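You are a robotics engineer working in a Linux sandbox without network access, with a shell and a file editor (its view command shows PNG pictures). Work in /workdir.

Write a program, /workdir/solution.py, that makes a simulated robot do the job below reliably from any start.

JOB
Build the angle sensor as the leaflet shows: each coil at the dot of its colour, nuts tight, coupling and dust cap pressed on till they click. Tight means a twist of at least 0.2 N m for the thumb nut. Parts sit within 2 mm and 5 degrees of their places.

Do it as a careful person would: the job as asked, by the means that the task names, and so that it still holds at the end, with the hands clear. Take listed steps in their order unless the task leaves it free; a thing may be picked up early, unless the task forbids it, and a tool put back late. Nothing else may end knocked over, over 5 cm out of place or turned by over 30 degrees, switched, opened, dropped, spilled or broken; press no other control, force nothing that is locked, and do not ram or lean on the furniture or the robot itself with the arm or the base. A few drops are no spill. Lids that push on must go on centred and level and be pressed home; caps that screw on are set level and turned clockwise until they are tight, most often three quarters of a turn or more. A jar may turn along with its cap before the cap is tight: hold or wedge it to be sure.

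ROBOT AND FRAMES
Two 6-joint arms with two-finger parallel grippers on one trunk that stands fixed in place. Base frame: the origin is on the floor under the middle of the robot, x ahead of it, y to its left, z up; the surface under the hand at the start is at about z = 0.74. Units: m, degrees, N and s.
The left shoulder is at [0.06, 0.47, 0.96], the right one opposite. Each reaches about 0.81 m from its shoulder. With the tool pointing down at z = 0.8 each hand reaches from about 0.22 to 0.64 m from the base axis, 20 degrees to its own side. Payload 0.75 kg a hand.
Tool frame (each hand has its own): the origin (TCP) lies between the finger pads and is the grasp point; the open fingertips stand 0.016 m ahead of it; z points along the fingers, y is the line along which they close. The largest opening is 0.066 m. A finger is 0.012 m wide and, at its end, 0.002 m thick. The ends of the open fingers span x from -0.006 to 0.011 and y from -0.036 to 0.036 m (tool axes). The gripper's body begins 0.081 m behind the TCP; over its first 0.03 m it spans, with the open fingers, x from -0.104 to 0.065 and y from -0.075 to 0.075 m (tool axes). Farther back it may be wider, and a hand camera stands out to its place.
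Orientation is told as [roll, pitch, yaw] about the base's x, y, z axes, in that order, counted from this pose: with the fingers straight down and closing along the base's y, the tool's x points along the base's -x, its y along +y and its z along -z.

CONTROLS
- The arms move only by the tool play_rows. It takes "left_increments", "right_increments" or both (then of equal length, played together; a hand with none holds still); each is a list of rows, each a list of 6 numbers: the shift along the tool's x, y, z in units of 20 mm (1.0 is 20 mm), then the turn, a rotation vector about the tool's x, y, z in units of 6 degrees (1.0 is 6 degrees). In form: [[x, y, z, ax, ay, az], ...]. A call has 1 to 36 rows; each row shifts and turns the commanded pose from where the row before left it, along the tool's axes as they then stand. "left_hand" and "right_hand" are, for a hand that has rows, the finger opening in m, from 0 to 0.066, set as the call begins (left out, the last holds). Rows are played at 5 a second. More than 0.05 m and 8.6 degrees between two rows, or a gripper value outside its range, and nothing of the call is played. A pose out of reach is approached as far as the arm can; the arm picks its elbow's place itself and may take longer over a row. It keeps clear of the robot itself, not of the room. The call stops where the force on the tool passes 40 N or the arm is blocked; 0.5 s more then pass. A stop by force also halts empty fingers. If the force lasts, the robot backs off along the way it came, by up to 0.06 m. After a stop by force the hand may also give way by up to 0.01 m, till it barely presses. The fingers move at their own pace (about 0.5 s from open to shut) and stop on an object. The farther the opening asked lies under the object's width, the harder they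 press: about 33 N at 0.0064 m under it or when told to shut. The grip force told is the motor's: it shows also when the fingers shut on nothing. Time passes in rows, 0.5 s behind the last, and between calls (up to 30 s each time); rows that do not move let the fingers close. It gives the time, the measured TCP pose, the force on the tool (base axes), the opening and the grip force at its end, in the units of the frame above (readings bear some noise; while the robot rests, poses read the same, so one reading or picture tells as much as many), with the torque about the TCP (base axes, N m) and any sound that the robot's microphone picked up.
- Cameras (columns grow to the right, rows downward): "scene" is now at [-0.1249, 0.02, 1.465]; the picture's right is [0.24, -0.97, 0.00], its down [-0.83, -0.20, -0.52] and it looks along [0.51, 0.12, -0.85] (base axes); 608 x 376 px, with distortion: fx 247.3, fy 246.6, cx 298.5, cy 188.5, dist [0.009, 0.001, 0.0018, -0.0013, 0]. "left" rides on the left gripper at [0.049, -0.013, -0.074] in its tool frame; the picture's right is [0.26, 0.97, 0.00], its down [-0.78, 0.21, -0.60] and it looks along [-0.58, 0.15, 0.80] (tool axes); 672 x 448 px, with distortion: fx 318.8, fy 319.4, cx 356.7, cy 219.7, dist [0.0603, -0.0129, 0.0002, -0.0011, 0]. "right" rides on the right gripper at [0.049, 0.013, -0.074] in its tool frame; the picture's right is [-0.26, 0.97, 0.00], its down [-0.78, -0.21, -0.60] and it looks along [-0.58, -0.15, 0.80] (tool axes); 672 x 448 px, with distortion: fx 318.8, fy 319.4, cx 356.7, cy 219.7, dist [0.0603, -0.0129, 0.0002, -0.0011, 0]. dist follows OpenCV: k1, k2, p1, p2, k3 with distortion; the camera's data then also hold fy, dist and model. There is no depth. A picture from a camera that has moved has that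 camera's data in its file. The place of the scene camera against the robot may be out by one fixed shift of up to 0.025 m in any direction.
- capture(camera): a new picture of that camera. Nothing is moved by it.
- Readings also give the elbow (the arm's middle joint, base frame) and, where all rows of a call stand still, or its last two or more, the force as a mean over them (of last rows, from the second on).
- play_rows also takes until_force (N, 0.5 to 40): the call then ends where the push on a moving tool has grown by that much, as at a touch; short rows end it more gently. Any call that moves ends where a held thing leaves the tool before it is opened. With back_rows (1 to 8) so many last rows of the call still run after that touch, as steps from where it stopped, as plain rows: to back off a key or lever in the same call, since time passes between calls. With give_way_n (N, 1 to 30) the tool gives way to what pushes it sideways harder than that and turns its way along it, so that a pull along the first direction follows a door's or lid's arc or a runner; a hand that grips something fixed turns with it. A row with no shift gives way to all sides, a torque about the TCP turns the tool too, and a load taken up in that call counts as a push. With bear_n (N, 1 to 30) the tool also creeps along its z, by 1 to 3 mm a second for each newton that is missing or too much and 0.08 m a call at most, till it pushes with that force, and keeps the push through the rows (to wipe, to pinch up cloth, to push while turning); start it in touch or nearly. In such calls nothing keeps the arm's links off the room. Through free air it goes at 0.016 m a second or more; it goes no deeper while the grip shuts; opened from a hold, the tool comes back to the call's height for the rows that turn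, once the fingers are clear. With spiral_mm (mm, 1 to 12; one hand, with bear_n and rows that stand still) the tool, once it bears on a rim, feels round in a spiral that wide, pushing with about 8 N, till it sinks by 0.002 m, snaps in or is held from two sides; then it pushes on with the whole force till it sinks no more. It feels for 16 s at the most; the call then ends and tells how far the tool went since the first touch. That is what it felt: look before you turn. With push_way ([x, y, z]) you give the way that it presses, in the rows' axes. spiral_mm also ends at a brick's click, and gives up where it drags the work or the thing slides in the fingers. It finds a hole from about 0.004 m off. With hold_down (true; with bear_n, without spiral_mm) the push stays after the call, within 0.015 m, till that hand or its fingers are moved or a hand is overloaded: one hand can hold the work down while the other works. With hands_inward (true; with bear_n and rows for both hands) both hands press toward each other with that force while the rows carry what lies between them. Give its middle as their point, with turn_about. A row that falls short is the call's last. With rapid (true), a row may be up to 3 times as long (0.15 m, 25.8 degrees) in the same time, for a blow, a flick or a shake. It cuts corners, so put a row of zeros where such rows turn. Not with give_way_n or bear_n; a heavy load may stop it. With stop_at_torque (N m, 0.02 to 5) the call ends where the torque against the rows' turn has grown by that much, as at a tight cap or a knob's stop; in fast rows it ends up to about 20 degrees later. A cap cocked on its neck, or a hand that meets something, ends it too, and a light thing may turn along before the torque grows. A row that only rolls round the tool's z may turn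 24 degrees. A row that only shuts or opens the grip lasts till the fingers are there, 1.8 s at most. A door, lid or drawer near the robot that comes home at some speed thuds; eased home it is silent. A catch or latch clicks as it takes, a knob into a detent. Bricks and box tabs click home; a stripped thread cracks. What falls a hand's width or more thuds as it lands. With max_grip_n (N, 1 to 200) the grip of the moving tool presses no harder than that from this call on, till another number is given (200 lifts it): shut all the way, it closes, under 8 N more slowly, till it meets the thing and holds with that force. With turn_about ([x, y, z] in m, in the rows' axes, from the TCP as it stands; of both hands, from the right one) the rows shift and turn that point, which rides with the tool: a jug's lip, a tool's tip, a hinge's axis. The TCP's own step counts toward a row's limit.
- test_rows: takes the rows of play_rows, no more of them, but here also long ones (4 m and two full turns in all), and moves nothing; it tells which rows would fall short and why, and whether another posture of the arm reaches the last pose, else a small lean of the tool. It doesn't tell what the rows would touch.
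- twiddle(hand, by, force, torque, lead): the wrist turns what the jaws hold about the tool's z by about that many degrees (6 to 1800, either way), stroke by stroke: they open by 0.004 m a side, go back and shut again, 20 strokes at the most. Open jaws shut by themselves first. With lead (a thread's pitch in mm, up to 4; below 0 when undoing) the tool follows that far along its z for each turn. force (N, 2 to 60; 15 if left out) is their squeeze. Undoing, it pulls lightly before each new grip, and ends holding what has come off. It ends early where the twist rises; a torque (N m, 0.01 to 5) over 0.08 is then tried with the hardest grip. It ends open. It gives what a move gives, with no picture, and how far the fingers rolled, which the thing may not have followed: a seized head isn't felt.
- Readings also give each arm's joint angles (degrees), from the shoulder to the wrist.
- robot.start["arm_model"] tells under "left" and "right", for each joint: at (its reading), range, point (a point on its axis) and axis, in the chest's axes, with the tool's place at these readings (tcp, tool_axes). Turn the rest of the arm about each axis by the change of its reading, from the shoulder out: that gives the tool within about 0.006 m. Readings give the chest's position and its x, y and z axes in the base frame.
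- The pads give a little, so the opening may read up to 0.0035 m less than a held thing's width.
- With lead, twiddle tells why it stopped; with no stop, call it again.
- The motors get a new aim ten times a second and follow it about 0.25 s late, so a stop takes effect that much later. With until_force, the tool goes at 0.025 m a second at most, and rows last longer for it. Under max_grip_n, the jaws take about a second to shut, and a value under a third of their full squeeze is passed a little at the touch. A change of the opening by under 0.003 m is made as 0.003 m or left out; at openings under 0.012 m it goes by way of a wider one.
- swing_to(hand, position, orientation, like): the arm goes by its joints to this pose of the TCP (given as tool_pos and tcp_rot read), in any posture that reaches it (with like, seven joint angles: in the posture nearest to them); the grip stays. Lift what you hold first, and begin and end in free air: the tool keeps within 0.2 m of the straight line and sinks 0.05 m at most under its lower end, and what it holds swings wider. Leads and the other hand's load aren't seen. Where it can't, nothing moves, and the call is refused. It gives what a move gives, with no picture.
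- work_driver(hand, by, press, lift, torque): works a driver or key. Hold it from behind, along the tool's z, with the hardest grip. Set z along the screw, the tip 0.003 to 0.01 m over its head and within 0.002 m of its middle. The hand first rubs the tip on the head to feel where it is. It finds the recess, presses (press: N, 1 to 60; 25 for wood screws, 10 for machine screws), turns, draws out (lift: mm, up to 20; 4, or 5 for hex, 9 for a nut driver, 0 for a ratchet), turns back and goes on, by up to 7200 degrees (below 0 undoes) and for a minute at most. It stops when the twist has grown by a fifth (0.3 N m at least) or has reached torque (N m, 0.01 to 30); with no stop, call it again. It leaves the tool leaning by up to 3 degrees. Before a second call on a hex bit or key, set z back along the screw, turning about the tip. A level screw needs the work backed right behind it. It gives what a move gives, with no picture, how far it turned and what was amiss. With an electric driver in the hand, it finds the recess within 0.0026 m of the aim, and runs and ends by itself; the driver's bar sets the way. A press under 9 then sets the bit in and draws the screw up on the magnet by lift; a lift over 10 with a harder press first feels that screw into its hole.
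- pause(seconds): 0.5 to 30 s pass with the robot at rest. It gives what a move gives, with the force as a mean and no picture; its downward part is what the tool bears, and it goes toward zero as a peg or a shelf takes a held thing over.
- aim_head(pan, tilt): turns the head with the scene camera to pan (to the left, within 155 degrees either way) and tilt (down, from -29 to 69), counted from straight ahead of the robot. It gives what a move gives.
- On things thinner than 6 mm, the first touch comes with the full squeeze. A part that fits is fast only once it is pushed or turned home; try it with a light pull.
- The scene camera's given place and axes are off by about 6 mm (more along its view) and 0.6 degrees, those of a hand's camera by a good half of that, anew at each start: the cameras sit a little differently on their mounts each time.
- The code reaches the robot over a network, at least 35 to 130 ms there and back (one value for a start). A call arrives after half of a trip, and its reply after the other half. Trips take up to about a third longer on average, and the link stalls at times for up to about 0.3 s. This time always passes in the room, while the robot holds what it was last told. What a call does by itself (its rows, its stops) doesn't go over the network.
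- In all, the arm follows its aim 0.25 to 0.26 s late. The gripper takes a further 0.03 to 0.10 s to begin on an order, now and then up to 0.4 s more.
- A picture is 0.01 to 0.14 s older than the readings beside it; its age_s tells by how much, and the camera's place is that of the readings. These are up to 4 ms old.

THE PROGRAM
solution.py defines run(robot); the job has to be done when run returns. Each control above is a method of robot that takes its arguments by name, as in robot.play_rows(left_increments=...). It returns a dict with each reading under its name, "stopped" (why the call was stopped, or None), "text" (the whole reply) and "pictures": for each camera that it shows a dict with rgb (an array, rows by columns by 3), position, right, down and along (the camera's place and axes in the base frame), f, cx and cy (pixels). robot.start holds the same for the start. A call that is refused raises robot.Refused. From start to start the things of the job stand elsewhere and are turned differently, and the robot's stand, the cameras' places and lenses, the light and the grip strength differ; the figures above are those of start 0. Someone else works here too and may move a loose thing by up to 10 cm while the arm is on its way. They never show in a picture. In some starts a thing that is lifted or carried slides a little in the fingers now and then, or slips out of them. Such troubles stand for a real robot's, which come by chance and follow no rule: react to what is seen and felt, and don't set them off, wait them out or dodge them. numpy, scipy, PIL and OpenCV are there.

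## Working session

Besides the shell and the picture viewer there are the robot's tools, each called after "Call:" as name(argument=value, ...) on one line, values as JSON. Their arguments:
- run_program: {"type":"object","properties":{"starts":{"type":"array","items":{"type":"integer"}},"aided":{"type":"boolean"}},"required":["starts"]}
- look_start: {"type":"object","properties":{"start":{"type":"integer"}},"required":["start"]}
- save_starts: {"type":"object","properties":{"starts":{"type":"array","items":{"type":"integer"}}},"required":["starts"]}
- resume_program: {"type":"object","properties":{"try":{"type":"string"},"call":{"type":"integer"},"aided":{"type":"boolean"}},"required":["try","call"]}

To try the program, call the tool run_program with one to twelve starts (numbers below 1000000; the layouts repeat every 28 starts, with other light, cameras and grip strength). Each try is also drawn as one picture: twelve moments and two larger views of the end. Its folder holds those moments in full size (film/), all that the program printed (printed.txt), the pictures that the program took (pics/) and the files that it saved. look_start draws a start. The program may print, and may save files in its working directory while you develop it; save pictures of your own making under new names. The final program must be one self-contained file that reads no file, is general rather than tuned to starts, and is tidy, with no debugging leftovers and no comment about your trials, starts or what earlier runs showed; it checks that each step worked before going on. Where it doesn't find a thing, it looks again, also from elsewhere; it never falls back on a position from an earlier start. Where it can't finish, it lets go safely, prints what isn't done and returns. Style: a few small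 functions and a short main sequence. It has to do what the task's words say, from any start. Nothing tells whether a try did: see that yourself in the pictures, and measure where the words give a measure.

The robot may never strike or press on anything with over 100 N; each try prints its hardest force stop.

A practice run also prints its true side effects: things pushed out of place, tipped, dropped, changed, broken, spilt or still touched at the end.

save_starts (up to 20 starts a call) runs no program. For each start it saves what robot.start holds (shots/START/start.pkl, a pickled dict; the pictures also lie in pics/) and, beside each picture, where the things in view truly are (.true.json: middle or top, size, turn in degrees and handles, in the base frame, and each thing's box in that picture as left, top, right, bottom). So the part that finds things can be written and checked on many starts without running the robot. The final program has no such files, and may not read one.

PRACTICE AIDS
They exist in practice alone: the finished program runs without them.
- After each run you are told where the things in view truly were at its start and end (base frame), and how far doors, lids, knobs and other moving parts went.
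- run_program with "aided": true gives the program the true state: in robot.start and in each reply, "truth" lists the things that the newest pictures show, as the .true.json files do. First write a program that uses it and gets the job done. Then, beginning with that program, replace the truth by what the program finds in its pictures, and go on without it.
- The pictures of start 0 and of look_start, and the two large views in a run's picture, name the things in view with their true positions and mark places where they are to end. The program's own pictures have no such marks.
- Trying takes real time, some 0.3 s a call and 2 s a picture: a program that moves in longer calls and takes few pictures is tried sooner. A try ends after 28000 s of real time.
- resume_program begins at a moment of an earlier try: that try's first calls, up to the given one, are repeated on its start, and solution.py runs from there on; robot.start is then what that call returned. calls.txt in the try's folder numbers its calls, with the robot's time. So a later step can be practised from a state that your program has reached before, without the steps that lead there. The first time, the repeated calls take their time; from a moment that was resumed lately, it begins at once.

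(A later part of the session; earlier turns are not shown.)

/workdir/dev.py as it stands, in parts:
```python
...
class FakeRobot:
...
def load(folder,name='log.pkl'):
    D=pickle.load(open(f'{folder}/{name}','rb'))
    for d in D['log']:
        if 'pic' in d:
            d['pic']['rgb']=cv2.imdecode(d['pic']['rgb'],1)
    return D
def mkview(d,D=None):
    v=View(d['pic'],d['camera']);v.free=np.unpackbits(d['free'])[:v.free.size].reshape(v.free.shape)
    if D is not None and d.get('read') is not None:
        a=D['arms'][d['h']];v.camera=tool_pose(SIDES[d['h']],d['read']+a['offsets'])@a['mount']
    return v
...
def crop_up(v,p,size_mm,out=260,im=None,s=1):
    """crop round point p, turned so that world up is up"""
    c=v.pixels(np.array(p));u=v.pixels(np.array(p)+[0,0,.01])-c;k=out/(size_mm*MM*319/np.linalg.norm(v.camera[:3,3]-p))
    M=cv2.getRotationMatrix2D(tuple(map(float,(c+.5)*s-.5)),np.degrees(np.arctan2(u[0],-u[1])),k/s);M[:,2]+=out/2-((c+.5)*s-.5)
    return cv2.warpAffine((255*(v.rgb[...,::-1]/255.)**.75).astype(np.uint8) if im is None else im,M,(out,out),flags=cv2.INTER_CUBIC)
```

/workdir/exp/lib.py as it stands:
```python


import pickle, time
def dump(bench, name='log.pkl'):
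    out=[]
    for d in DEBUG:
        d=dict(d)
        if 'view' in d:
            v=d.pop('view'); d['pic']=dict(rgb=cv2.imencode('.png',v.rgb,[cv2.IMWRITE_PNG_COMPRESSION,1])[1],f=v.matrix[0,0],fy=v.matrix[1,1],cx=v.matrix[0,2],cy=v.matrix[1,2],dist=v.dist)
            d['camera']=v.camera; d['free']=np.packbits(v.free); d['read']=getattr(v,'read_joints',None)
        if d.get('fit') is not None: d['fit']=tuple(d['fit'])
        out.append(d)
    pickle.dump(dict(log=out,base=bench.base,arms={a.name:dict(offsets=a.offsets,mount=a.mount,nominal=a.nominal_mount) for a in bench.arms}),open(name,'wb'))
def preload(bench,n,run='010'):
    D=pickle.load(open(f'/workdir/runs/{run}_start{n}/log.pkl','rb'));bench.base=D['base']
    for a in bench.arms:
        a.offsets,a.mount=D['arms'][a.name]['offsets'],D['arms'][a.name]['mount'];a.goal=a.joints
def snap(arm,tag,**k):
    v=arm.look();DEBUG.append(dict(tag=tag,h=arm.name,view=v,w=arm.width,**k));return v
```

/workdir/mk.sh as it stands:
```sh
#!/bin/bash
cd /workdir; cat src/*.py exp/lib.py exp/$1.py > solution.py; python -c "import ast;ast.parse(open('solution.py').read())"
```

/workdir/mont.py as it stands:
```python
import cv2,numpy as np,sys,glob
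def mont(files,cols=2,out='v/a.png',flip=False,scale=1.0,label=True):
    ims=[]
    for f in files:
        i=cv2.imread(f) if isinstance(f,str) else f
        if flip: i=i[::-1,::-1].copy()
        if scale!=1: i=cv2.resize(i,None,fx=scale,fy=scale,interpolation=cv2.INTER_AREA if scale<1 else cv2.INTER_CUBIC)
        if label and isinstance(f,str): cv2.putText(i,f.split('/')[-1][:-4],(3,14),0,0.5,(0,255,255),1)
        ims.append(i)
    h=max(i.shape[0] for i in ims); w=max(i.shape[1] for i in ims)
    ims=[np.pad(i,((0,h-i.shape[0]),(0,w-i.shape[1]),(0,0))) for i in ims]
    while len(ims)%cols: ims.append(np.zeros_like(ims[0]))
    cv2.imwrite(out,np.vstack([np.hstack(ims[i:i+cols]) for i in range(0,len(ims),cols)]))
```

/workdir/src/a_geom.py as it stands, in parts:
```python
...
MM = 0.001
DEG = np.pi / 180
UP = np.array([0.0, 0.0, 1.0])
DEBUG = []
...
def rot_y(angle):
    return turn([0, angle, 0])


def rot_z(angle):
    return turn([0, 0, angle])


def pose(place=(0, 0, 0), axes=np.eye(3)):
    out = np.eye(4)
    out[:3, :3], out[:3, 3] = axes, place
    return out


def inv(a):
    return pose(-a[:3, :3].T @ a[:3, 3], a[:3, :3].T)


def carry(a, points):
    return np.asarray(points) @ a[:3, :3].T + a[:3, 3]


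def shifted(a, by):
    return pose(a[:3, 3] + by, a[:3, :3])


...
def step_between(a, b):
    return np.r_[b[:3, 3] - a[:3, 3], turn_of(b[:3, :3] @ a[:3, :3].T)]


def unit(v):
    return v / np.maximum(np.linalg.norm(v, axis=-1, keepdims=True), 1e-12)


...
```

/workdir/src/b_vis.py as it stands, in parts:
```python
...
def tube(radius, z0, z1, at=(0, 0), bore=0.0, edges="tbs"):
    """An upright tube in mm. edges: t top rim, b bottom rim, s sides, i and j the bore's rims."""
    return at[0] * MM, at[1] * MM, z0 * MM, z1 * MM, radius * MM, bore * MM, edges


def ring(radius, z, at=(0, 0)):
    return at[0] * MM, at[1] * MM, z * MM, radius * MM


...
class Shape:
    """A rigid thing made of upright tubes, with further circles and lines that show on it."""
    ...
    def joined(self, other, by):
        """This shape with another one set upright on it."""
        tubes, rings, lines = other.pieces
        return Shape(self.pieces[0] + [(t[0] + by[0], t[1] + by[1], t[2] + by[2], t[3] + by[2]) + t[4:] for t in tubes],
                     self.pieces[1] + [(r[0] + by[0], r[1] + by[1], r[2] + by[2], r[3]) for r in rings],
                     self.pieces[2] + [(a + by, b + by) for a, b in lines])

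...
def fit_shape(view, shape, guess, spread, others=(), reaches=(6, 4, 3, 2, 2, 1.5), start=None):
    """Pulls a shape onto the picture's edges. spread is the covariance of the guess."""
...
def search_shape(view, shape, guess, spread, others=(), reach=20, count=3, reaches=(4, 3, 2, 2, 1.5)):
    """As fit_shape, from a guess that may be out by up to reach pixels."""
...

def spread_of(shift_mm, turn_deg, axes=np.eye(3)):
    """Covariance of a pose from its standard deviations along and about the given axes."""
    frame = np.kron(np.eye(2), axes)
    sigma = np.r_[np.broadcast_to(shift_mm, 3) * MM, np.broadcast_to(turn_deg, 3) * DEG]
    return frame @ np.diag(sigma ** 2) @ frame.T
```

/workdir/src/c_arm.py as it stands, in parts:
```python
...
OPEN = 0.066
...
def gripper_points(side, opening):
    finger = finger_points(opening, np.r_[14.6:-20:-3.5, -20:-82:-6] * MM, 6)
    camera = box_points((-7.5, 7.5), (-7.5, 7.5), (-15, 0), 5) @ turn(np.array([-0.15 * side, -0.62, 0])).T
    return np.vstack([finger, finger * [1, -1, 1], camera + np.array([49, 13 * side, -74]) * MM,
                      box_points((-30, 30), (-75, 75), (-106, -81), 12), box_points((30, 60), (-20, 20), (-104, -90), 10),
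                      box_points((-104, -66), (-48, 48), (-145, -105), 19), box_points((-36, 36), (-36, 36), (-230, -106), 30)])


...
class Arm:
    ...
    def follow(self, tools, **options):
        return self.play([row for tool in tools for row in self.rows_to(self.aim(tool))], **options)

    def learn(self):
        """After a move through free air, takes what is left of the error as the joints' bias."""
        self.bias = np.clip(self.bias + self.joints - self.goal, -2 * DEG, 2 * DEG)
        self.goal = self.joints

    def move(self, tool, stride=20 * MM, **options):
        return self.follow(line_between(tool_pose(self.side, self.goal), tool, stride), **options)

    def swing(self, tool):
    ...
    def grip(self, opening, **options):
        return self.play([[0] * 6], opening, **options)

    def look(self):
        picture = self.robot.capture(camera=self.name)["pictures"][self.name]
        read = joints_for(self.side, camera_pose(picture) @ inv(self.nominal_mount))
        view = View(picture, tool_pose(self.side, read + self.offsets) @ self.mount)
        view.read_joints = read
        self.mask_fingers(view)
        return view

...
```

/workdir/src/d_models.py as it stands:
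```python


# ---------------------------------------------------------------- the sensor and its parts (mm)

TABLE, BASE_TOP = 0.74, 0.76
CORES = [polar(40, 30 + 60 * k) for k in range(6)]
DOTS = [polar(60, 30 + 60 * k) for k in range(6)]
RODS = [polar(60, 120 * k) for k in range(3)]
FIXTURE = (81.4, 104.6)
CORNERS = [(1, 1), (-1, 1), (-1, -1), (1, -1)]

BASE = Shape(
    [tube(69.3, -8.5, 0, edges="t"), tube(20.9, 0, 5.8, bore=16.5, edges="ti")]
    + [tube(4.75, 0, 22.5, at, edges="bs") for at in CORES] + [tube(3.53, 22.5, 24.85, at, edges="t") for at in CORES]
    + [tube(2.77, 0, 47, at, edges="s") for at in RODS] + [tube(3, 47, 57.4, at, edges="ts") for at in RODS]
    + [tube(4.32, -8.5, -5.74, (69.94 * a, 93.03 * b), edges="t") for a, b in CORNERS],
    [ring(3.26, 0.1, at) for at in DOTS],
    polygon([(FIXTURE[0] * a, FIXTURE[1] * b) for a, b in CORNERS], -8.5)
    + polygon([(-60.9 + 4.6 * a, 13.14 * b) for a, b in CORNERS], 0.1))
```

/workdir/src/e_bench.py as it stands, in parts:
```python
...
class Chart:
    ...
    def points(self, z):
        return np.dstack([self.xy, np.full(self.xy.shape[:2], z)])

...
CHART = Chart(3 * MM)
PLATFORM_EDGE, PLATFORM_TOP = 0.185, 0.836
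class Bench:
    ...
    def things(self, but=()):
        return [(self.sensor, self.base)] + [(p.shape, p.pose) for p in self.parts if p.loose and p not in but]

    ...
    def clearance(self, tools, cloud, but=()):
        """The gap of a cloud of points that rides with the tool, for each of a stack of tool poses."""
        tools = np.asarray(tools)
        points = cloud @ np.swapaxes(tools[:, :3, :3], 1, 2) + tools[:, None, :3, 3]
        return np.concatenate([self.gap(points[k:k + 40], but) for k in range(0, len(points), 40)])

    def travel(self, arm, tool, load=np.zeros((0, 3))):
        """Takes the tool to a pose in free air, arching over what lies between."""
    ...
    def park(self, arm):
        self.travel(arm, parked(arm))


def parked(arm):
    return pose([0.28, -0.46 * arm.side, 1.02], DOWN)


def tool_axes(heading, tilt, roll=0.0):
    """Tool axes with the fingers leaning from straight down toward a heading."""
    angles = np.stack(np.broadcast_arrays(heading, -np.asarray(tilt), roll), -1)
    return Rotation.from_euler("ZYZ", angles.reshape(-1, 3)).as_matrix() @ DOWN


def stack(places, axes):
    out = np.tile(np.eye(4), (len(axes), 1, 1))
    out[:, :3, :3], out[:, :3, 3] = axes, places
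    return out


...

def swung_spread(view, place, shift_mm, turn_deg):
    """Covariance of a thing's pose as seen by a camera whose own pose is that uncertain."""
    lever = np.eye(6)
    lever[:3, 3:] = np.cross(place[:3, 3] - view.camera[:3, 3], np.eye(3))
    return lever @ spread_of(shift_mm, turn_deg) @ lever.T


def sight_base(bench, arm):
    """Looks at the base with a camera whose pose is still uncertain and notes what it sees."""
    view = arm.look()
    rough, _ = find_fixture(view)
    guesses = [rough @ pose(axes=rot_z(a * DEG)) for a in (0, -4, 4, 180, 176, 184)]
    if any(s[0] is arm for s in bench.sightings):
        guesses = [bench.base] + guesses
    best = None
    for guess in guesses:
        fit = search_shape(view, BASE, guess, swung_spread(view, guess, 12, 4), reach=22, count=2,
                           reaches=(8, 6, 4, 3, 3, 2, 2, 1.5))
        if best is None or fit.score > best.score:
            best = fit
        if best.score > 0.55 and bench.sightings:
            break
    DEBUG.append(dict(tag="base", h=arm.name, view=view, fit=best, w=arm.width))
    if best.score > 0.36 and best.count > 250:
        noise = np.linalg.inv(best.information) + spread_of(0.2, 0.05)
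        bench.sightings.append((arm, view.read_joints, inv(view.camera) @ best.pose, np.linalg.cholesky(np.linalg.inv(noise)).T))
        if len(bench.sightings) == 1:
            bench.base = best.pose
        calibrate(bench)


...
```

View /workdir/v/a.png

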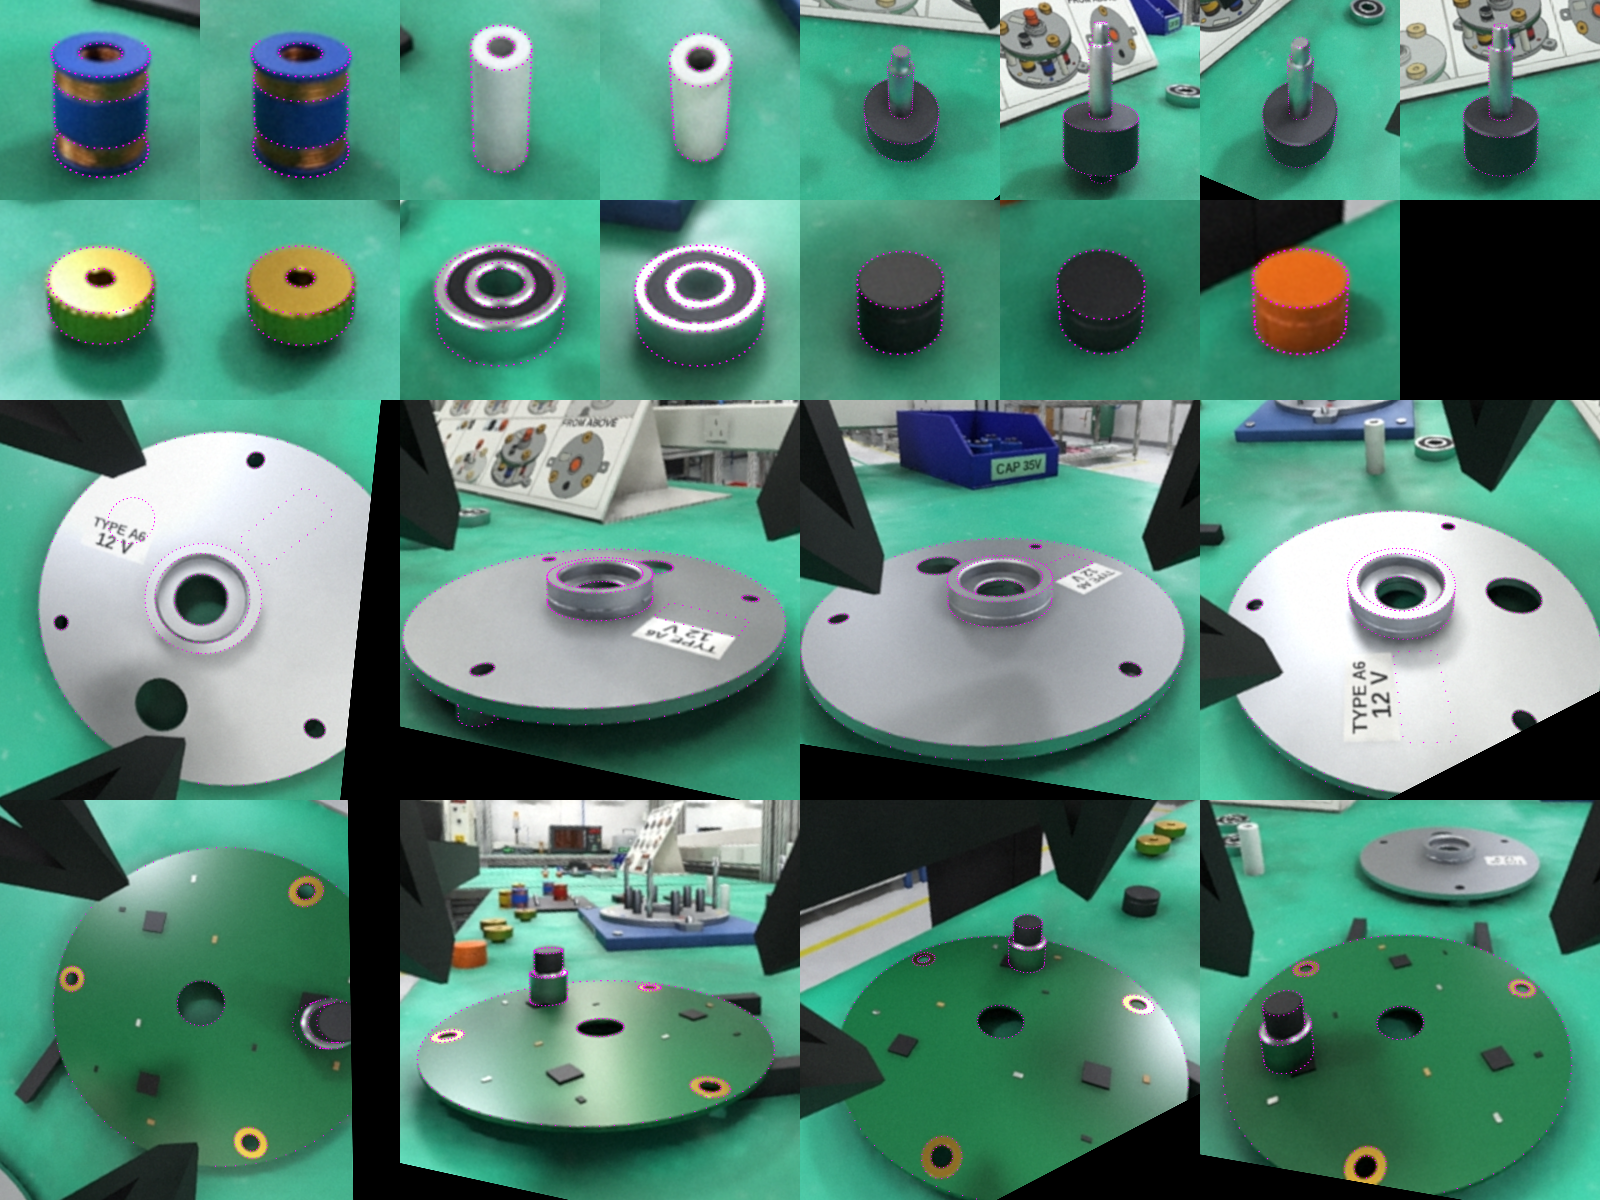

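```bash
cd /workdir && cat >> src/d_models.py <<'E'

CONNECTOR = (-45, 0)

# grip: the point that the fingertips take, width: the part's size there, reach: how far it slides on until it is home,
# drop: how far above home it is let go, keyed: its turn matters, flips: either end may be up.
Kind = namedtuple("Kind", "name shape grip width reach drop force keyed flips")


def kind(name, shape, grip, width, reach, drop=0.0, force=20, keyed=False, flips=False):
    return Kind(name, shape, np.array(grip) * MM, width * MM, reach * MM, drop * MM, force, keyed, flips)


BEARING = kind("bearing", Shape([tube(15.85, 0, 10, bore=6, edges="tbsi")], [ring(13.35, 10), ring(8.4, 10)]),
               (0, 0, 6), 32, 6, drop=3)
COIL = kind("coil", Shape([tube(12, 0.1, 1.5, edges="b"), tube(11, 1.5, 24.5, edges=""), tube(11.5, 7.1, 19),
                           tube(12, 24.5, 25.9, bore=5.3, edges="ti")]), (0, 0, 18), 24, 25, flips=True)
SHAFT = kind("shaft", Shape([tube(5.75, 0, 12, edges="bs"), tube(18.9, 12, 32), tube(5.8, 32, 68), tube(3.9, 68, 77.5, edges="s"),
                             tube(3.1, 77.5, 79, edges="t")]), (0, 0, 52), 11.6, 10)
SPACER = kind("spacer", Shape([tube(7.1, 0, 37.9, bore=3.15, edges="tbsi")]), (0, 0, 27), 14, 57.4, flips=True)
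BOARD = kind("board", Shape([tube(68, 0, 1.9, bore=9.8, edges="ti"), tube(9, 1.9, 15, CONNECTOR), tube(6.8, 15, 26, CONNECTOR)],
                            [ring(radius, 1.9, at) for at in RODS for radius in (3.25, 6.1)]),
             CONNECTOR + (9,), 18, 19.4, force=40, keyed=True)
PLATE = kind("end plate", Shape([tube(70, 8, 12, bore=10, edges="tb"), tube(21, 12, 22, bore=17.1, edges="tbsi"),
                                 tube(21, 12, 15, bore=10.1, edges="i")] + [tube(6.5, 0, 8, at, edges="bs") for at in RODS],
                                [ring(3.25, 12, at) for at in RODS] + [ring(10.15, 12, CONNECTOR)]),
             (0, 0, 17.5), 42, 17.4, force=40, keyed=True)
NUT = kind("thumb nut", Shape([tube(7, 0, 5, edges=""), tube(12.9, 5, 13.4, edges="bs"), tube(12.7, 13.4, 14, bore=3.45, edges="ti")]),
           (0, 0, 9.5), 26, 5.4)
CAP = kind("dust cap", Shape([tube(10.4, 0, 13.7)]), (0, 0, 8), 21, 11)
COUPLING = kind("coupling", Shape([tube(12.05, 0, 15.5)]), (0, 0, 9), 24, 11)


def height_of(kind):
    return kind.shape.tubes[:, 3].max()


class Part:
    def __init__(self, kind, place, colour=None):
        self.kind, self.shape, self.pose, self.colour, self.loose = kind, kind.shape, place, colour, True
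E
python - <<'E'
s=open('/workdir/src/e_bench.py').read()
a=s.index('def swung_spread');b=s.index('def sight_base')
s=s[:a]+s[b:]
s=s.replace("swung_spread(view, guess, 12, 4)","spread_of(12, 4, lever=guess[:3, 3] - view.camera[:3, 3])")
open('/workdir/src/e_bench.py','w').write(s)
s=open('/workdir/src/b_vis.py').read()
a=s.index('def spread_of')
s=s[:a]+'''def spread_of(shift_mm, turn_deg, axes=np.eye(3), lever=np.zeros(3)):
    """Covariance of a pose that may shift along and turn about these axes; lever leads from the pivot to it."""
    frame = np.kron(np.eye(2), axes)
    frame[:3, 3:] = np.cross(lever, np.eye(3)) @ axes
    sigma = np.r_[np.broadcast_to(shift_mm, 3) * MM, np.broadcast_to(turn_deg, 3) * DEG]
    return frame @ np.diag(sigma ** 2) @ frame.T
'''
open('/workdir/src/b_vis.py','w').write(s)
E
cat > src/g_plan.py <<'E'


# ---------------------------------------------------------------- choosing grasps

TILTS = np.array([-50, -40, -30, -20, -10, 0, 6, 12, 18, 24, 29, 33, 37, 40, 43, 46, 50, 55, 60, 70]) * DEG
HEADINGS = np.arange(0, 360, 7.5) * DEG
SLACK = 4 * MM
Grasp = namedtuple("Grasp", "cost arm hold")


def pinch_point(tilt):
    """Where on the fingertips a part is taken: nearer the lower corner the more the tool leans."""
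    lean = np.clip(np.asarray(tilt) / (40 * DEG), -1, 1)
    return np.stack([4 + 2 * lean, 0 * lean, 12.8 - 0.5 * abs(lean)], -1) * MM


def holds(kind):
    """Tool poses in the part's frame, by tilt and heading."""
    tilt, heading = (g.ravel() for g in np.meshgrid(TILTS, HEADINGS, indexing="ij"))
    axes = tool_axes(heading, tilt)
    return stack(kind.grip - (axes @ pinch_point(tilt)[..., None])[..., 0], axes).reshape(len(TILTS), -1, 4, 4)


def backed(tools, distance):
    """The tool drawn back half along its fingers and half upward."""
    out = np.array(tools)
    out[..., :3, 3] += distance * unit(UP - out[..., :3, 2])
    return out


def lifted(tools, height):
    out = np.array(tools)
    out[..., 2, 3] += height
    return out


def access_cost(bench, arm, part, tools, lift):
    """How awkward it is to hold the part with these tool poses, to come there open, and to lift it that high."""
    flat = tools.reshape(-1, 4, 4)
    way = [flat, backed(flat, 0.02), backed(flat, 0.05), lifted(flat, lift)]
    room = np.min([arm.room(w) for w in way + [lifted(flat, -2 * MM)]], 0)
    cost = np.full(len(flat), np.inf)
    good = np.flatnonzero((room > 0) & (flat[:, 2, 2] < -0.4))
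    if len(good):
        cloud = gripper_points(arm.side, part.kind.width + 2 * SLACK)
        gap = np.min([bench.clearance(w[good], cloud[::stride], [part]) for w, stride in zip(way, (1, 2, 3, 3))], 0)
        cost[good] = np.exp(np.minimum((2 - gap / MM) / 1.5, 5)) + np.exp(-room[good] / (2 * DEG)) + (1 + flat[good, 2, 2]) * 3
    return cost.reshape(tools.shape[:-2])


def stances(part):
    """The poses that the part may be taken to have."""
    over = part.pose @ pose([0, 0, height_of(part.kind)], rot_y(np.pi))
    return [p for p in [part.pose] + [over] * part.kind.flips if p[2, 2] > -0.5]


def best_grasp(bench, part, goal, lift, arms=None):
    """The easiest grasp that takes the part from where it is to the goal, and the part's pose that goes with it."""
    options, best = holds(part.kind), (Grasp(np.inf, None, None), part.pose)
    for arm in arms or bench.arms:
        there = None
        for stance in stances(part):
            here = access_cost(bench, arm, part, stance @ options, 0.05)
            if there is None and np.isfinite(here).any():
                there = access_cost(bench, arm, part, goal @ options, lift)
                there = there if part.kind.keyed else there.min(1, keepdims=True)
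            if there is not None:
                cost = here + there + 0.3 * (TILTS < 0)[:, None]
                index = np.unravel_index(cost.argmin(), cost.shape)
                if cost[index] < best[0].cost:
                    best = Grasp(cost[index], arm, options[index]), stance
    return best


def best_turn(bench, arm, part, goal, hold, lift):
    """The goal turned about its axis so that the hand that holds the part has the most room."""
    if part.kind.keyed:
        return goal
    goals = np.array([goal @ pose(axes=rot_z(a)) for a in np.arange(0, 360, 4) * DEG])
    return goals[access_cost(bench, arm, part, goals @ hold, lift).argmin()]
E
cat > src/h_hand.py <<'E'


# ---------------------------------------------------------------- taking, carrying and setting down

class Mishap(Exception):
    """A step did not work and is to be tried afresh."""


def settle(arm, tool, points, sideways, height=1.5 * MM, tries=5):
    """Corrects the tool's pose until points that ride with it are that near their places."""
    for attempt in range(tries + 1):
        miss = carry(arm.tool, points).reshape(-1, 3) - carry(tool, points)
        if attempt == tries or (np.linalg.norm(miss[:, :2], axis=1).max() < sideways and abs(miss[:, 2].mean()) < height):
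            note("settle", attempt, miss.mean(0) / MM)
            return
        arm.move(tool)
        arm.learn()


def glide(arm, tool, stride=10 * MM):
    arm.move(tool, stride)
    arm.learn()


def fit_loose(bench, view, part):
    spread = spread_of([3, 3, 0.7], [1.5, 1.5, 4])
    return search_shape(view, part.shape, part.pose, spread, bench.things([part]), reach=14)


def fit_held(view, arm, part, hold, others=()):
    """Where the part truly sits between the fingers; it swivels most easily about the line between them."""
    tool = view.camera @ inv(arm.mount)
    guess = tool @ inv(hold)
    lever = guess[:3, 3] - carry(guess, part.kind.grip)
    spread = spread_of([2, 0.6, 2], [1.5, 6, 2], tool[:3, :3], lever)
    fit = search_shape(view, part.shape, guess, spread, others, reach=14, reaches=(8, 6, 4, 3, 2, 2, 1.5))
    DEBUG.append(dict(tag="held", h=arm.name, view=view, w=arm.width, fit=fit, kind=part.kind.name))
    note("held", fit.score, fit.count, step_between(inv(hold), inv(tool) @ fit.pose) / [MM, MM, MM, DEG, DEG, DEG])
    return inv(fit.pose) @ tool, fit


def outline_points(part, hold):
    """Points on the held part, in the tool's frame."""
    return carry(inv(hold), part.shape.points[::3])


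def take(bench, part, goal, lift):
    """Picks the part up with a grasp that suits the goal; returns the arm and the tool's pose on the part."""
    grasp, part.pose = best_grasp(bench, part, goal, lift)
    arm, hold = grasp.arm, grasp.hold
    note("take", part.kind.name, arm.name, grasp.cost, np.arccos(-hold[2, 2]) / DEG)
    for other in bench.arms:
        if other is not arm and np.linalg.norm(other.tool[:3, 3] - parked(other)[:3, 3]) > 0.03:
            bench.park(other)
    arm.grip(OPEN)
    bench.travel(arm, backed(part.pose @ hold, 0.05))
    view = arm.look()
    fit = fit_loose(bench, view, part)
    DEBUG.append(dict(tag="loose", h=arm.name, view=view, w=arm.width, fit=fit, kind=part.kind.name))
    note("loose", fit.score, fit.count, step_between(part.pose, fit.pose) / [MM, MM, MM, DEG, DEG, DEG])
    part.pose = fit.pose
    tool, tips = part.pose @ hold, pinch_point(0)
    arm.move(backed(tool, 0.02), 10 * MM, opening=part.kind.width + 2 * SLACK, max_grip_n=part.kind.force)
    arm.learn()
    settle(arm, backed(tool, 0.02), tips, 1.5 * MM, 3 * MM)
    glide(arm, tool, 5 * MM)
    settle(arm, tool, tips, 1.2 * MM, 1.0 * MM)
    arm.grip(0)
    hold = inv(part.pose) @ arm.tool
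    note("gripped", arm.width / MM, arm.reply[arm.name + "_gripper_force"])
    part.loose = False
    glide(arm, lifted(tool, 0.05))
    hold, _ = fit_held(arm.look(), arm, part, hold)
    return arm, hold


def sensor_in(bench, view, others=()):
    """The sensor's pose as this picture has it, which takes out what the calibration leaves."""
    fit = fit_shape(view, bench.sensor, bench.base, spread_of(0.8, 0.15), others, reaches=(4, 3, 2, 1.5))
    DEBUG.append(dict(tag="sensor", view=view, fit=fit))
    note("sensor", fit.score, fit.count, step_between(bench.base, fit.pose) / [MM, MM, MM, DEG, DEG, DEG])
    return fit.pose


def let_go(bench, arm, part):
    arm.goal = arm.joints
    arm.way[:] = 0
    here = arm.tool
    arm.follow([here] * 2)
    arm.grip(part.kind.width + 2 * SLACK)
    glide(arm, backed(here, 0.05))
E
cat >> exp/lib.py <<'E'
def note(*a):
    print(*[np.round(x,2).tolist() if isinstance(x,(float,np.ndarray)) else x for x in a])
def start0(bench):
    preload(bench,0)
    bench.relief[:]=0.74;bench.relief[CHART.xy[...,0]<PLATFORM_EDGE]=PLATFORM_TOP;bench.relief[(CHART.xy[...,0]>.625)&(CHART.xy[...,1]<.23)&(CHART.xy[...,1]>-.22)]=1.0
    loc=carry(inv(bench.base),CHART.points(0));bench.relief[(abs(loc[...,0])<.083)&(abs(loc[...,1])<.106)]=.752
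    P=lambda k,x,y,z=.74,yaw=0,c=None:Part(k,pose([x,y,z],rot_z(yaw*DEG)),c)
    bench.parts=[P(BEARING,.515,-.138),P(BEARING,.571,-.111),P(COIL,.328,.26,.746,c='red'),P(COIL,.262,.366,c='yellow'),P(COIL,.266,.177,.746,c='blue'),P(COIL,.418,.148,c='red'),P(COIL,.247,.225,c='yellow'),P(COIL,.317,.411,c='blue'),
      P(SHAFT,.5765,.025),P(SPACER,.5433,.1135),P(SPACER,.47,-.17),P(SPACER,.612,.326),P(BOARD,.2995,-.2954,.75,-65.6),P(PLATE,.4888,-.3194,.74,-174.2),P(NUT,.2725,.082),P(NUT,.241,.006),P(NUT,.248,-.043),P(CAP,.2873,-.1447),P(COUPLING,.2307,-.123)]
E
cat > exp/e7.py <<'E'
def insert(bench,arm,part,hold,seat,holes=((0,0),)):
    k=part.kind;goal=best_turn(bench,arm,part,bench.base@shifted(seat,UP*k.drop),hold,k.reach+.02);seat=shifted(inv(bench.base)@goal,-UP*k.drop)
    bench.travel(arm,lifted(goal@hold,k.reach+.025),outline_points(part,hold))
    base=bench.base
    glide(arm,lifted(base@seat@hold,k.reach+.008))
    v=arm.look();hold,f=fit_held(v,arm,part,hold,[(bench.sensor,base)]);base=sensor_in(bench,v,[(part.shape,f.pose)])
    pts=carry(inv(hold),np.c_[np.array(holes)*MM,np.zeros(len(holes))]);home=base@seat@hold
    def state(tag):
        m=(carry(arm.tool,pts)-carry(home,pts))/MM;note(tag,m[:,:2].ravel(),m[:,2]-k.reach/MM,np.array(arm.reply[arm.name+'_ft_force']),arm.reply['stopped'] or '');return m[:,2].mean()*MM-k.reach
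    for tap in range(8):
        glide(arm,lifted(home,k.reach+.003),3*MM);settle(arm,lifted(home,k.reach+.003),pts,.8*MM,2*MM,4)
        arm.move(lifted(home,k.reach-.006),2*MM)
        if state('tap')<-.0025: break
        arm.follow([shifted(home,[r*np.cos(a),r*np.sin(a),k.reach-.006]) for a,r in zip(np.arange(12)*.9,np.r_[.5,1,[1.5]*8,1,.5]*MM)]+[lifted(home,k.reach-.006)])
        if state('wig')<-.0025: break
    else: snap(arm,'fail');raise Mishap
    arm.move(lifted(home,k.drop-.003),4*MM);state('down')
    v=arm.look();fit_held(v,arm,part,hold,[(bench.sensor,base)])
    let_go(bench,arm,part);arm.grip(OPEN)
    v=arm.look();f=search_shape(v,part.shape,base@seat,spread_of([1,1,4],[2,2,.5]),[(bench.sensor,base)],reach=10);DEBUG.append(dict(tag='placed',view=v,fit=f,kind=k.name))
    note('PLACED',f.score,step_between(base@seat,f.pose)/[MM,MM,MM,DEG,DEG,DEG],arm.reply['clock'])
    bench.sensor=bench.sensor.joined(part.shape,seat[:3,3])
def mount(bench,part,at,z,**kw):
    seat=pose(np.array([*at,z])*MM);k=part.kind
    arm,hold=take(bench,part,bench.base@shifted(seat,UP*k.drop),k.reach+.02);insert(bench,arm,part,hold,seat,**kw)
def run(robot):
    bench=Bench(robot);start0(bench);P=bench.parts
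    try:
        for a in bench.arms: a.swing(parked(a))
        mount(bench,P[0],(0,0),0)
        for i,c in((2,1),(3,2),(4,0),(5,4),(6,5),(7,3)): mount(bench,P[i],CORES[c],0)
        mount(bench,P[8],(0,0),0)
        for i in range(3): mount(bench,P[9+i],RODS[i],0)
        mount(bench,P[12],(0,0),38,holes=RODS)
        mount(bench,P[13],(0,0),40,holes=RODS)
    except Mishap: pass
    finally: dump(bench)
E
./mk.sh e7; cat > t21.py <<'E'
from dev import *
exec(open('exp/lib.py').read())
b=Bench(FakeRobot(0));start0(b)
for i,at,z in((0,(0,0),0),(2,CORES[1],0),(4,CORES[0],0),(8,(0,0),0),(9,RODS[0],0),(11,RODS[2],0),(12,(0,0),38),(13,(0,0),40)):
    p=b.parts[i];t=time.time();g,s=best_grasp(b,p,b.base@pose(np.array([*at,z])*MM+UP*p.kind.drop),p.kind.reach+.02);print(p.kind.name,g.cost,g.arm and g.arm.name,g.arm and np.arccos(-g.hold[2,2])/DEG,time.time()-t)
E
python t21.py
```

```text
bearing 1.8171854900206705 right 8.537736462515939e-07 4.761120796203613
coil 0.0037373267408930635 left 0.0 6.517702341079712
coil 0.05498761017796765 left 6.000000000000147 8.375023365020752
shaft 0.9788088557610928 left 32.99999999999999 4.495836496353149
spacer 0.311264699388614 left 17.999999999999947 3.0620901584625244
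spacer 0.15334130922336636 left 12.000000000000046 2.274496555328369
board 0.00044879692617943664 right 0.0 5.288977146148682
end plate 0.034418891551818584 right 6.000000000000147 3.1557319164276123
```

Call:
run_program(starts=[0])

```text
start 0: the program ran to its end; ended at 423 s after 301 calls; force stops 0; side effects: as rotor is still touched; as rotor does not stay where it was left; as bearing0 does not stay where it was left; picture: runs/012_start0/film.png
truly, at the start (base frame, m): coil middle [0.328, 0.26, 0.759], turned 67.0 degrees; coil middle [0.262, 0.366, 0.753], turned -124.0 degrees; coil middle [0.266, 0.177, 0.759], turned -90.0 degrees; coil middle [0.418, 0.148, 0.753], turned 80.0 degrees; coil middle [0.247, 0.225, 0.753], turned 107.0 degrees; coil middle [0.317, 0.411, 0.753], turned -1.0 degrees; ball bearing middle [0.517, -0.137, 0.745], turned -89.0 degrees; ball bearing middle [0.573, -0.11, 0.745], turned 113.0 degrees; magnet shaft middle [0.578, 0.025, 0.779], turned -77.0 degrees; spacer middle [0.544, 0.114, 0.759], turned -112.0 degrees; spacer middle [0.472, -0.169, 0.759], turned 136.0 degrees; spacer middle [0.612, 0.326, 0.759], turned 155.0 degrees; round circuit board middle [0.302, -0.296, 0.763], turned -155.0 degrees; end plate middle [0.491, -0.318, 0.751], turned 96.0 degrees; thumb nut middle [0.273, 0.082, 0.747], turned -62.0 degrees; thumb nut middle [0.241, 0.006, 0.747], turned -85.0 degrees
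truly, at the end (base frame, m): coil middle [0.42, 0.04, 0.773], turned 59.0 degrees; coil middle [0.385, 0.02, 0.773], turned -29.0 degrees; coil middle [0.455, 0.02, 0.773], turned 167.0 degrees; coil middle [0.42, -0.04, 0.773], turned 72.0 degrees; coil middle [0.455, -0.02, 0.773], turned -103.0 degrees; coil middle [0.385, -0.02, 0.773], turned 119.0 degrees; ball bearing middle [0.42, 0.0, 0.769], turned -82.0 degrees; ball bearing middle [0.573, -0.11, 0.745], turned 113.0 degrees; magnet shaft middle [0.422, 0.0, 0.813], turned -121.0 degrees; spacer middle [0.544, 0.114, 0.759], turned -112.0 degrees; spacer middle [0.472, -0.169, 0.759], turned 136.0 degrees; spacer middle [0.612, 0.326, 0.759], turned 155.0 degrees; round circuit board middle [0.302, -0.296, 0.763], turned -155.0 degrees; end plate middle [0.491, -0.318, 0.751], turned 96.0 degrees; thumb nut middle [0.273, 0.082, 0.747], turned -62.0 degrees; thumb nut middle [0.241, 0.006, 0.747], turned -85.0 degrees
ettle 2 [0.35, 0.92, -0.66]
gripped 23.1 19.1
held 0.68 105 [0.09, -2.83, 0.4, 1.38, 1.14, -0.72]
held 0.57 105 [0.3, 0.04, -0.03, -0.26, 0.79, 0.17]
sensor 0.6 524 [-0.3, 0.48, -0.81, 0.22, 0.14, 0.02]
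settle 4 [-1.11, -0.1, 2.11]
tap [0.6, -1.31] [-1.09] [-1.9, 2.5, 2.8] 
wig [0.13, 0.35] [-4.58] [-3.5, 5.2, 0.3] 
down [0.6, 0.31] [-23.79] [-1.7, 4.4, 2.1] 
held 0.67 104 [-0.02, 0.01, 0.27, -0.21, 0.46, 0.13]
PLACED 0.76 [0.23, -0.02, 0.46, -0.06, -0.09, -0.0] 279.9
take coil left 0.05 0.0
loose 0.7 132 [0.1, -0.49, -0.45, -0.1, 0.32, 0.02]
settle 2 [-1.29, 0.52, -1.47]
settle 0 [-0.86, 0.56, -0.19]
gripped 22.7 19.3
held 0.72 102 [-0.07, 0.17, -0.27, -0.56, -1.15, -0.02]
held 0.71 102 [-0.03, -0.0, -0.08, -0.11, -0.1, -0.02]
sensor 0.63 798 [0.24, 0.26, -0.68, 0.06, 0.05, 0.06]
settle 2 [0.14, 0.72, -0.7]
tap [0.79, -0.06] [-1.07] [-2.9, 3.5, 1.7] 
wig [0.42, -0.8] [-1.28] [-8.5, 14.3, 0.2] 
settle 0 [-0.16, 0.04, -1.1]
tap [1.2, -1.47] [-0.06] [0.9, 0.4, 2.1] 
wig [0.65, -1.35] [-0.35] [-7.8, 12.4, 0.0] 
settle 4 [0.02, 1.92, -1.92]
tap [-0.18, -0.05] [-6.51] [-2.8, 5.5, 0.6] 
down [0.28, -0.37] [-24.49] [1.4, 0.3, 2.2] 
held 0.73 101 [0.04, 0.08, 0.16, 0.03, 0.56, -0.0]
PLACED 0.72 [-0.69, -0.45, -1.16, -0.19, 0.81, -0.0] 326.5
take shaft left 0.98 33.0
loose 0.69 143 [-0.34, -0.0, -0.31, 0.08, -0.15, 0.17]
settle 0 [0.84, -0.08, 0.29]
settle 4 [-0.19, 0.36, -0.06]
gripped 11.0 19.7
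held 0.76 171 [1.0, 0.99, -0.22, 0.11, 0.8, -0.25]
held 0.67 171 [-0.1, 0.09, -0.19, -0.08, -0.27, 0.07]
sensor 0.68 586 [0.26, 0.63, -0.23, 0.03, -0.07, 0.15]
settle 4 [-1.0, -0.56, -1.13]
tap [-0.31, -1.39] [0.47] [-8.6, 8.2, 2.6] 
wig [-0.01, -2.96] [0.49] [-5.0, 3.7, 1.1] 
settle 3 [0.29, -0.18, 0.47]
tap [0.8, -3.25] [3.89] [-2.6, 1.5, 3.8] 
wig [-0.02, -3.55] [0.89] [-5.3, 4.1, -0.3] 
settle 4 [-1.49, -0.99, 0.07]
tap [0.2, -2.64] [0.58] [-2.7, 2.4, 7.4] 
wig [0.28, -5.23] [-0.22] [-6.7, 4.0, 3.8] 
settle 4 [-0.4, 1.87, -1.44]
tap [0.1, -3.13] [3.08] [-1.8, 2.6, 2.9] 
wig [0.39, -3.42] [1.18] [-8.5, 6.5, -0.1] 
settle 4 [1.82, -1.72, 1.88]
tap [1.42, -2.65] [4.68] [-2.8, 2.7, 9.0] 
wig [2.1, -5.06] [4.29] [-6.9, 5.2, 7.2] 
settle 4 [-0.29, -1.4, 1.47]
tap [0.7, -4.47] [3.99] [-0.9, -2.6, 12.8] 
wig [0.07, -6.15] [3.19] [-5.2, 2.4, 9.6] 
settle 4 [-1.28, -0.86, 0.96]
tap [-0.2, -4.46] [3.09] [-7.0, 1.3, 15.7] 
wig [0.05, -4.42] [2.78] [-8.1, 3.4, 12.3] 
settle 4 [2.3, 0.44, 0.37]
tap [2.41, -4.47] [1.89] [-4.2, 0.8, 14.9] 
wig [1.96, -6.34] [0.38] [-1.6, -1.9, 10.9]
```

```bash
cd /workdir && grep -v settle $(ls -d runs/* | tail -1)/printed.txt | head -120 | cut -c1-150
```

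```text
take bearing right 1.82 0.0
loose 0.85 195 [0.49, -0.35, -0.64, -0.62, 0.38, -0.05]
gripped 31.0 18.5
held 0.69 163 [-0.21, -1.01, -0.44, 0.29, -0.82, -0.02]
held 0.6 165 [-0.23, 0.03, 0.76, -0.07, 0.12, -0.01]
sensor 0.53 614 [0.13, 0.4, 0.09, -0.11, 0.06, 0.01]
tap [-0.01, -0.14] [-2.5] [-7.2, -10.2, 5.8] 
wig [0.48, 0.27] [-2.41] [-10.9, -13.4, 5.3] 
tap [2.25, 2.64] [2.13] [-4.1, -5.1, 1.5] 
wig [1.61, 3.55] [0.54] [-2.4, -2.9, 0.8] 
tap [1.49, 0.67] [-1.43] [-5.9, -9.6, 4.7] 
wig [1.75, 2.06] [-1.5] [-6.4, -7.1, 2.0] 
tap [0.22, 0.75] [-2.43] [-11.4, -14.0, 4.2] 
wig [0.29, 1.01] [-2.49] [-9.0, -12.6, 3.1] 
tap [1.35, 1.85] [-1.6] [-2.6, -3.7, 5.3] 
wig [1.17, 2.25] [-2.42] [1.3, 2.1, 3.2] 
tap [-0.02, -0.92] [-2.63] [-4.7, -7.3, 6.7] 
down [0.0, -0.8] [-2.62] [-5.6, -7.5, 5.4] 
held 0.56 149 [0.91, 0.3, -0.64, -0.44, 6.95, 0.04]
PLACED 0.54 [-0.73, -1.36, 0.88, 3.04, -2.84, 0.0] 78.4
take coil left 0.0 0.0
loose 0.69 133 [-0.36, -0.89, 0.15, 0.09, 0.65, 0.04]
gripped 22.7 19.4
held 0.62 101 [-0.2, -0.78, 0.86, -0.59, -0.82, -0.07]
held 0.68 103 [-0.11, -0.14, -0.16, 0.08, -0.6, -0.01]
sensor 0.7 528 [-0.64, 0.43, -1.13, 0.23, -0.02, 0.03]
tap [0.22, -0.15] [-6.23] [-4.9, 5.1, 2.0] 
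down [0.65, -0.18] [-24.73] [1.8, -1.0, 6.7] 
held 0.6 84 [-0.1, 0.06, 0.32, -0.15, 0.28, -0.0]
PLACED 0.68 [0.17, -0.16, 0.04, 0.05, 0.32, -0.0] 115.3
take coil left 0.01 0.0
loose 0.77 130 [-0.33, 0.19, 0.29, 0.06, 0.39, -0.01]
gripped 23.1 19.4
held 0.69 103 [-0.33, 1.26, 0.07, 0.53, -0.75, 0.07]
held 0.73 103 [-0.06, -0.07, -0.37, 0.01, -0.53, -0.0]
sensor 0.61 584 [-0.23, 0.03, -1.0, -0.04, 0.08, 0.07]
tap [1.23, -1.94] [0.58] [-0.9, 1.1, 4.2] 
wig [2.35, -3.73] [0.92] [1.4, -1.5, 4.0] 
tap [0.41, 0.45] [-3.25] [-3.5, 4.2, 0.8] 
down [0.99, -0.59] [-22.05] [-0.1, 0.0, 2.2] 
held 0.71 103 [-0.09, 0.14, 0.22, -0.16, 0.19, -0.01]
PLACED 0.73 [-0.12, -0.15, -1.3, 0.1, 0.74, -0.0] 155.4
take coil left 0.06 6.0
loose 0.8 137 [-0.52, -0.31, -0.28, 0.09, -0.07, -0.22]
gripped 23.1 18.8
held 0.61 106 [-1.7, 0.61, 0.04, -0.55, -1.88, 0.12]
held 0.66 107 [-0.02, 0.07, 0.9, 0.66, 1.84, -0.15]
sensor 0.55 451 [-0.03, 0.07, -0.15, 0.14, -0.04, 0.14]
tap [0.78, -1.91] [-0.69] [-5.1, 4.8, 1.7] 
wig [-0.01, 0.55] [-4.47] [-5.0, 5.6, -0.3] 
down [0.65, -0.33] [-24.48] [0.2, -1.0, 2.5] 
held 0.71 107 [0.03, 0.01, 0.04, 0.31, 0.38, -0.07]
PLACED 0.77 [0.86, -0.86, -1.27, -0.74, -0.14, 0.0] 193.9
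take coil left 0.43 18.0
loose 0.78 140 [-0.42, -0.12, -0.55, 0.13, -0.21, 0.04]
gripped 23.1 19.4
held 0.61 108 [-0.95, 0.37, 0.72, 0.03, -0.9, -0.01]
held 0.67 108 [-0.01, -0.06, 0.02, 0.4, -0.02, -0.23]
sensor 0.68 322 [0.58, 0.04, -0.14, 0.09, -0.18, 0.03]
tap [0.12, -1.44] [-1.95] [-12.6, 14.4, 2.7] 
wig [-0.01, -1.44] [-2.25] [-11.8, 14.3, 2.5] 
tap [-1.05, 0.2] [-10.35] [-4.1, 4.1, 1.4] 
down [-0.61, -0.11] [-25.95] [-4.7, 4.9, 6.8] 
held 0.59 87 [-0.1, 0.31, 0.28, -0.66, 0.0, 0.37]
PLACED 0.65 [-0.1, 0.26, -0.72, 0.12, 0.01, 0.0] 238.0
take coil left 0.61 18.0
loose 0.76 141 [-1.06, 0.28, -0.06, 0.07, 0.88, -0.02]
gripped 23.1 19.1
held 0.68 105 [0.09, -2.83, 0.4, 1.38, 1.14, -0.72]
held 0.57 105 [0.3, 0.04, -0.03, -0.26, 0.79, 0.17]
sensor 0.6 524 [-0.3, 0.48, -0.81, 0.22, 0.14, 0.02]
tap [0.6, -1.31] [-1.09] [-1.9, 2.5, 2.8] 
wig [0.13, 0.35] [-4.58] [-3.5, 5.2, 0.3] 
down [0.6, 0.31] [-23.79] [-1.7, 4.4, 2.1] 
held 0.67 104 [-0.02, 0.01, 0.27, -0.21, 0.46, 0.13]
PLACED 0.76 [0.23, -0.02, 0.46, -0.06, -0.09, -0.0] 279.9
take coil left 0.05 0.0
loose 0.7 132 [0.1, -0.49, -0.45, -0.1, 0.32, 0.02]
gripped 22.7 19.3
held 0.72 102 [-0.07, 0.17, -0.27, -0.56, -1.15, -0.02]
held 0.71 102 [-0.03, -0.0, -0.08, -0.11, -0.1, -0.02]
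sensor 0.63 798 [0.24, 0.26, -0.68, 0.06, 0.05, 0.06]
tap [0.79, -0.06] [-1.07] [-2.9, 3.5, 1.7] 
wig [0.42, -0.8] [-1.28] [-8.5, 14.3, 0.2] 
tap [1.2, -1.47] [-0.06] [0.9, 0.4, 2.1] 
wig [0.65, -1.35] [-0.35] [-7.8, 12.4, 0.0] 
tap [-0.18, -0.05] [-6.51] [-2.8, 5.5, 0.6] 
down [0.28, -0.37] [-24.49] [1.4, 0.3, 2.2] 
held 0.73 101 [0.04, 0.08, 0.16, 0.03, 0.56, -0.0]
PLACED 0.72 [-0.69, -0.45, -1.16, -0.19, 0.81, -0.0] 326.5
take shaft left 0.98 33.0
loose 0.69 143 [-0.34, -0.0, -0.31, 0.08, -0.15, 0.17]
gripped 11.0 19.7
held 0.76 171 [1.0, 0.99, -0.22, 0.11, 0.8, -0.25]
held 0.67 171 [-0.1, 0.09, -0.19, -0.08, -0.27, 0.07]
sensor 0.68 586 [0.26, 0.63, -0.23, 0.03, -0.07, 0.15]
tap [-0.31, -1.39] [0.47] [-8.6, 8.2, 2.6] 
wig [-0.01, -2.96] [0.49] [-5.0, 3.7, 1.1] 
tap [0.8, -3.25] [3.89] [-2.6, 1.5, 3.8] 
wig [-0.02, -3.55] [0.89] [-5.3, 4.1, -0.3] 
tap [0.2, -2.64] [0.58] [-2.7, 2.4, 7.4] 
wig [0.28, -5.23] [-0.22] [-6.7, 4.0, 3.8] 
tap [0.1, -3.13] [3.08] [-1.8, 2.6, 2.9] 
wig [0.39, -3.42] [1.18] [-8.5, 6.5, -0.1] 
tap [1.42, -2.65] [4.68] [-2.8, 2.7, 9.0] 
wig [2.1, -5.06] [4.29] [-6.9, 5.2, 7.2] 
tap [0.7, -4.47] [3.99] [-0.9, -2.6, 12.8] 
wig [0.07, -6.15] [3.19] [-5.2, 2.4, 9.6] 
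tap [-0.2, -4.46] [3.09] [-7.0, 1.3, 15.7] 
wig [0.05, -4.42] [2.78] [-8.1, 3.4, 12.3] 
tap [2.41, -4.47] [1.89] [-4.2, 0.8, 14.9] 
wig [1.96, -6.34] [0.38] [-1.6, -1.9, 10.9] 
```

```bash
cd /workdir && python - <<'E'
from dev import *
D=load('runs/012_start0');L=D['log'];B=D['base'];ims=[]
pl=[d for d in L if d['tag']=='placed'];h=[d for d in L if d['tag']=='held']
for d in [h[1],h[2],pl[0],pl[1],pl[3],h[-1],L[-1]]: ims.append(crop_up(mkview(d),B[:3,3]+[0,0,.008],70,400))
D=load('runs/010_start0');V=[mkview(d,D) for d in D['log'] if d['tag']=='base'];V.sort(key=lambda v:v.camera[2,3]);ims.append(crop_up(V[0],B[:3,3]+[0,0,.008],70,400))
mont(ims,4)
E
```

```text
(no output)
```

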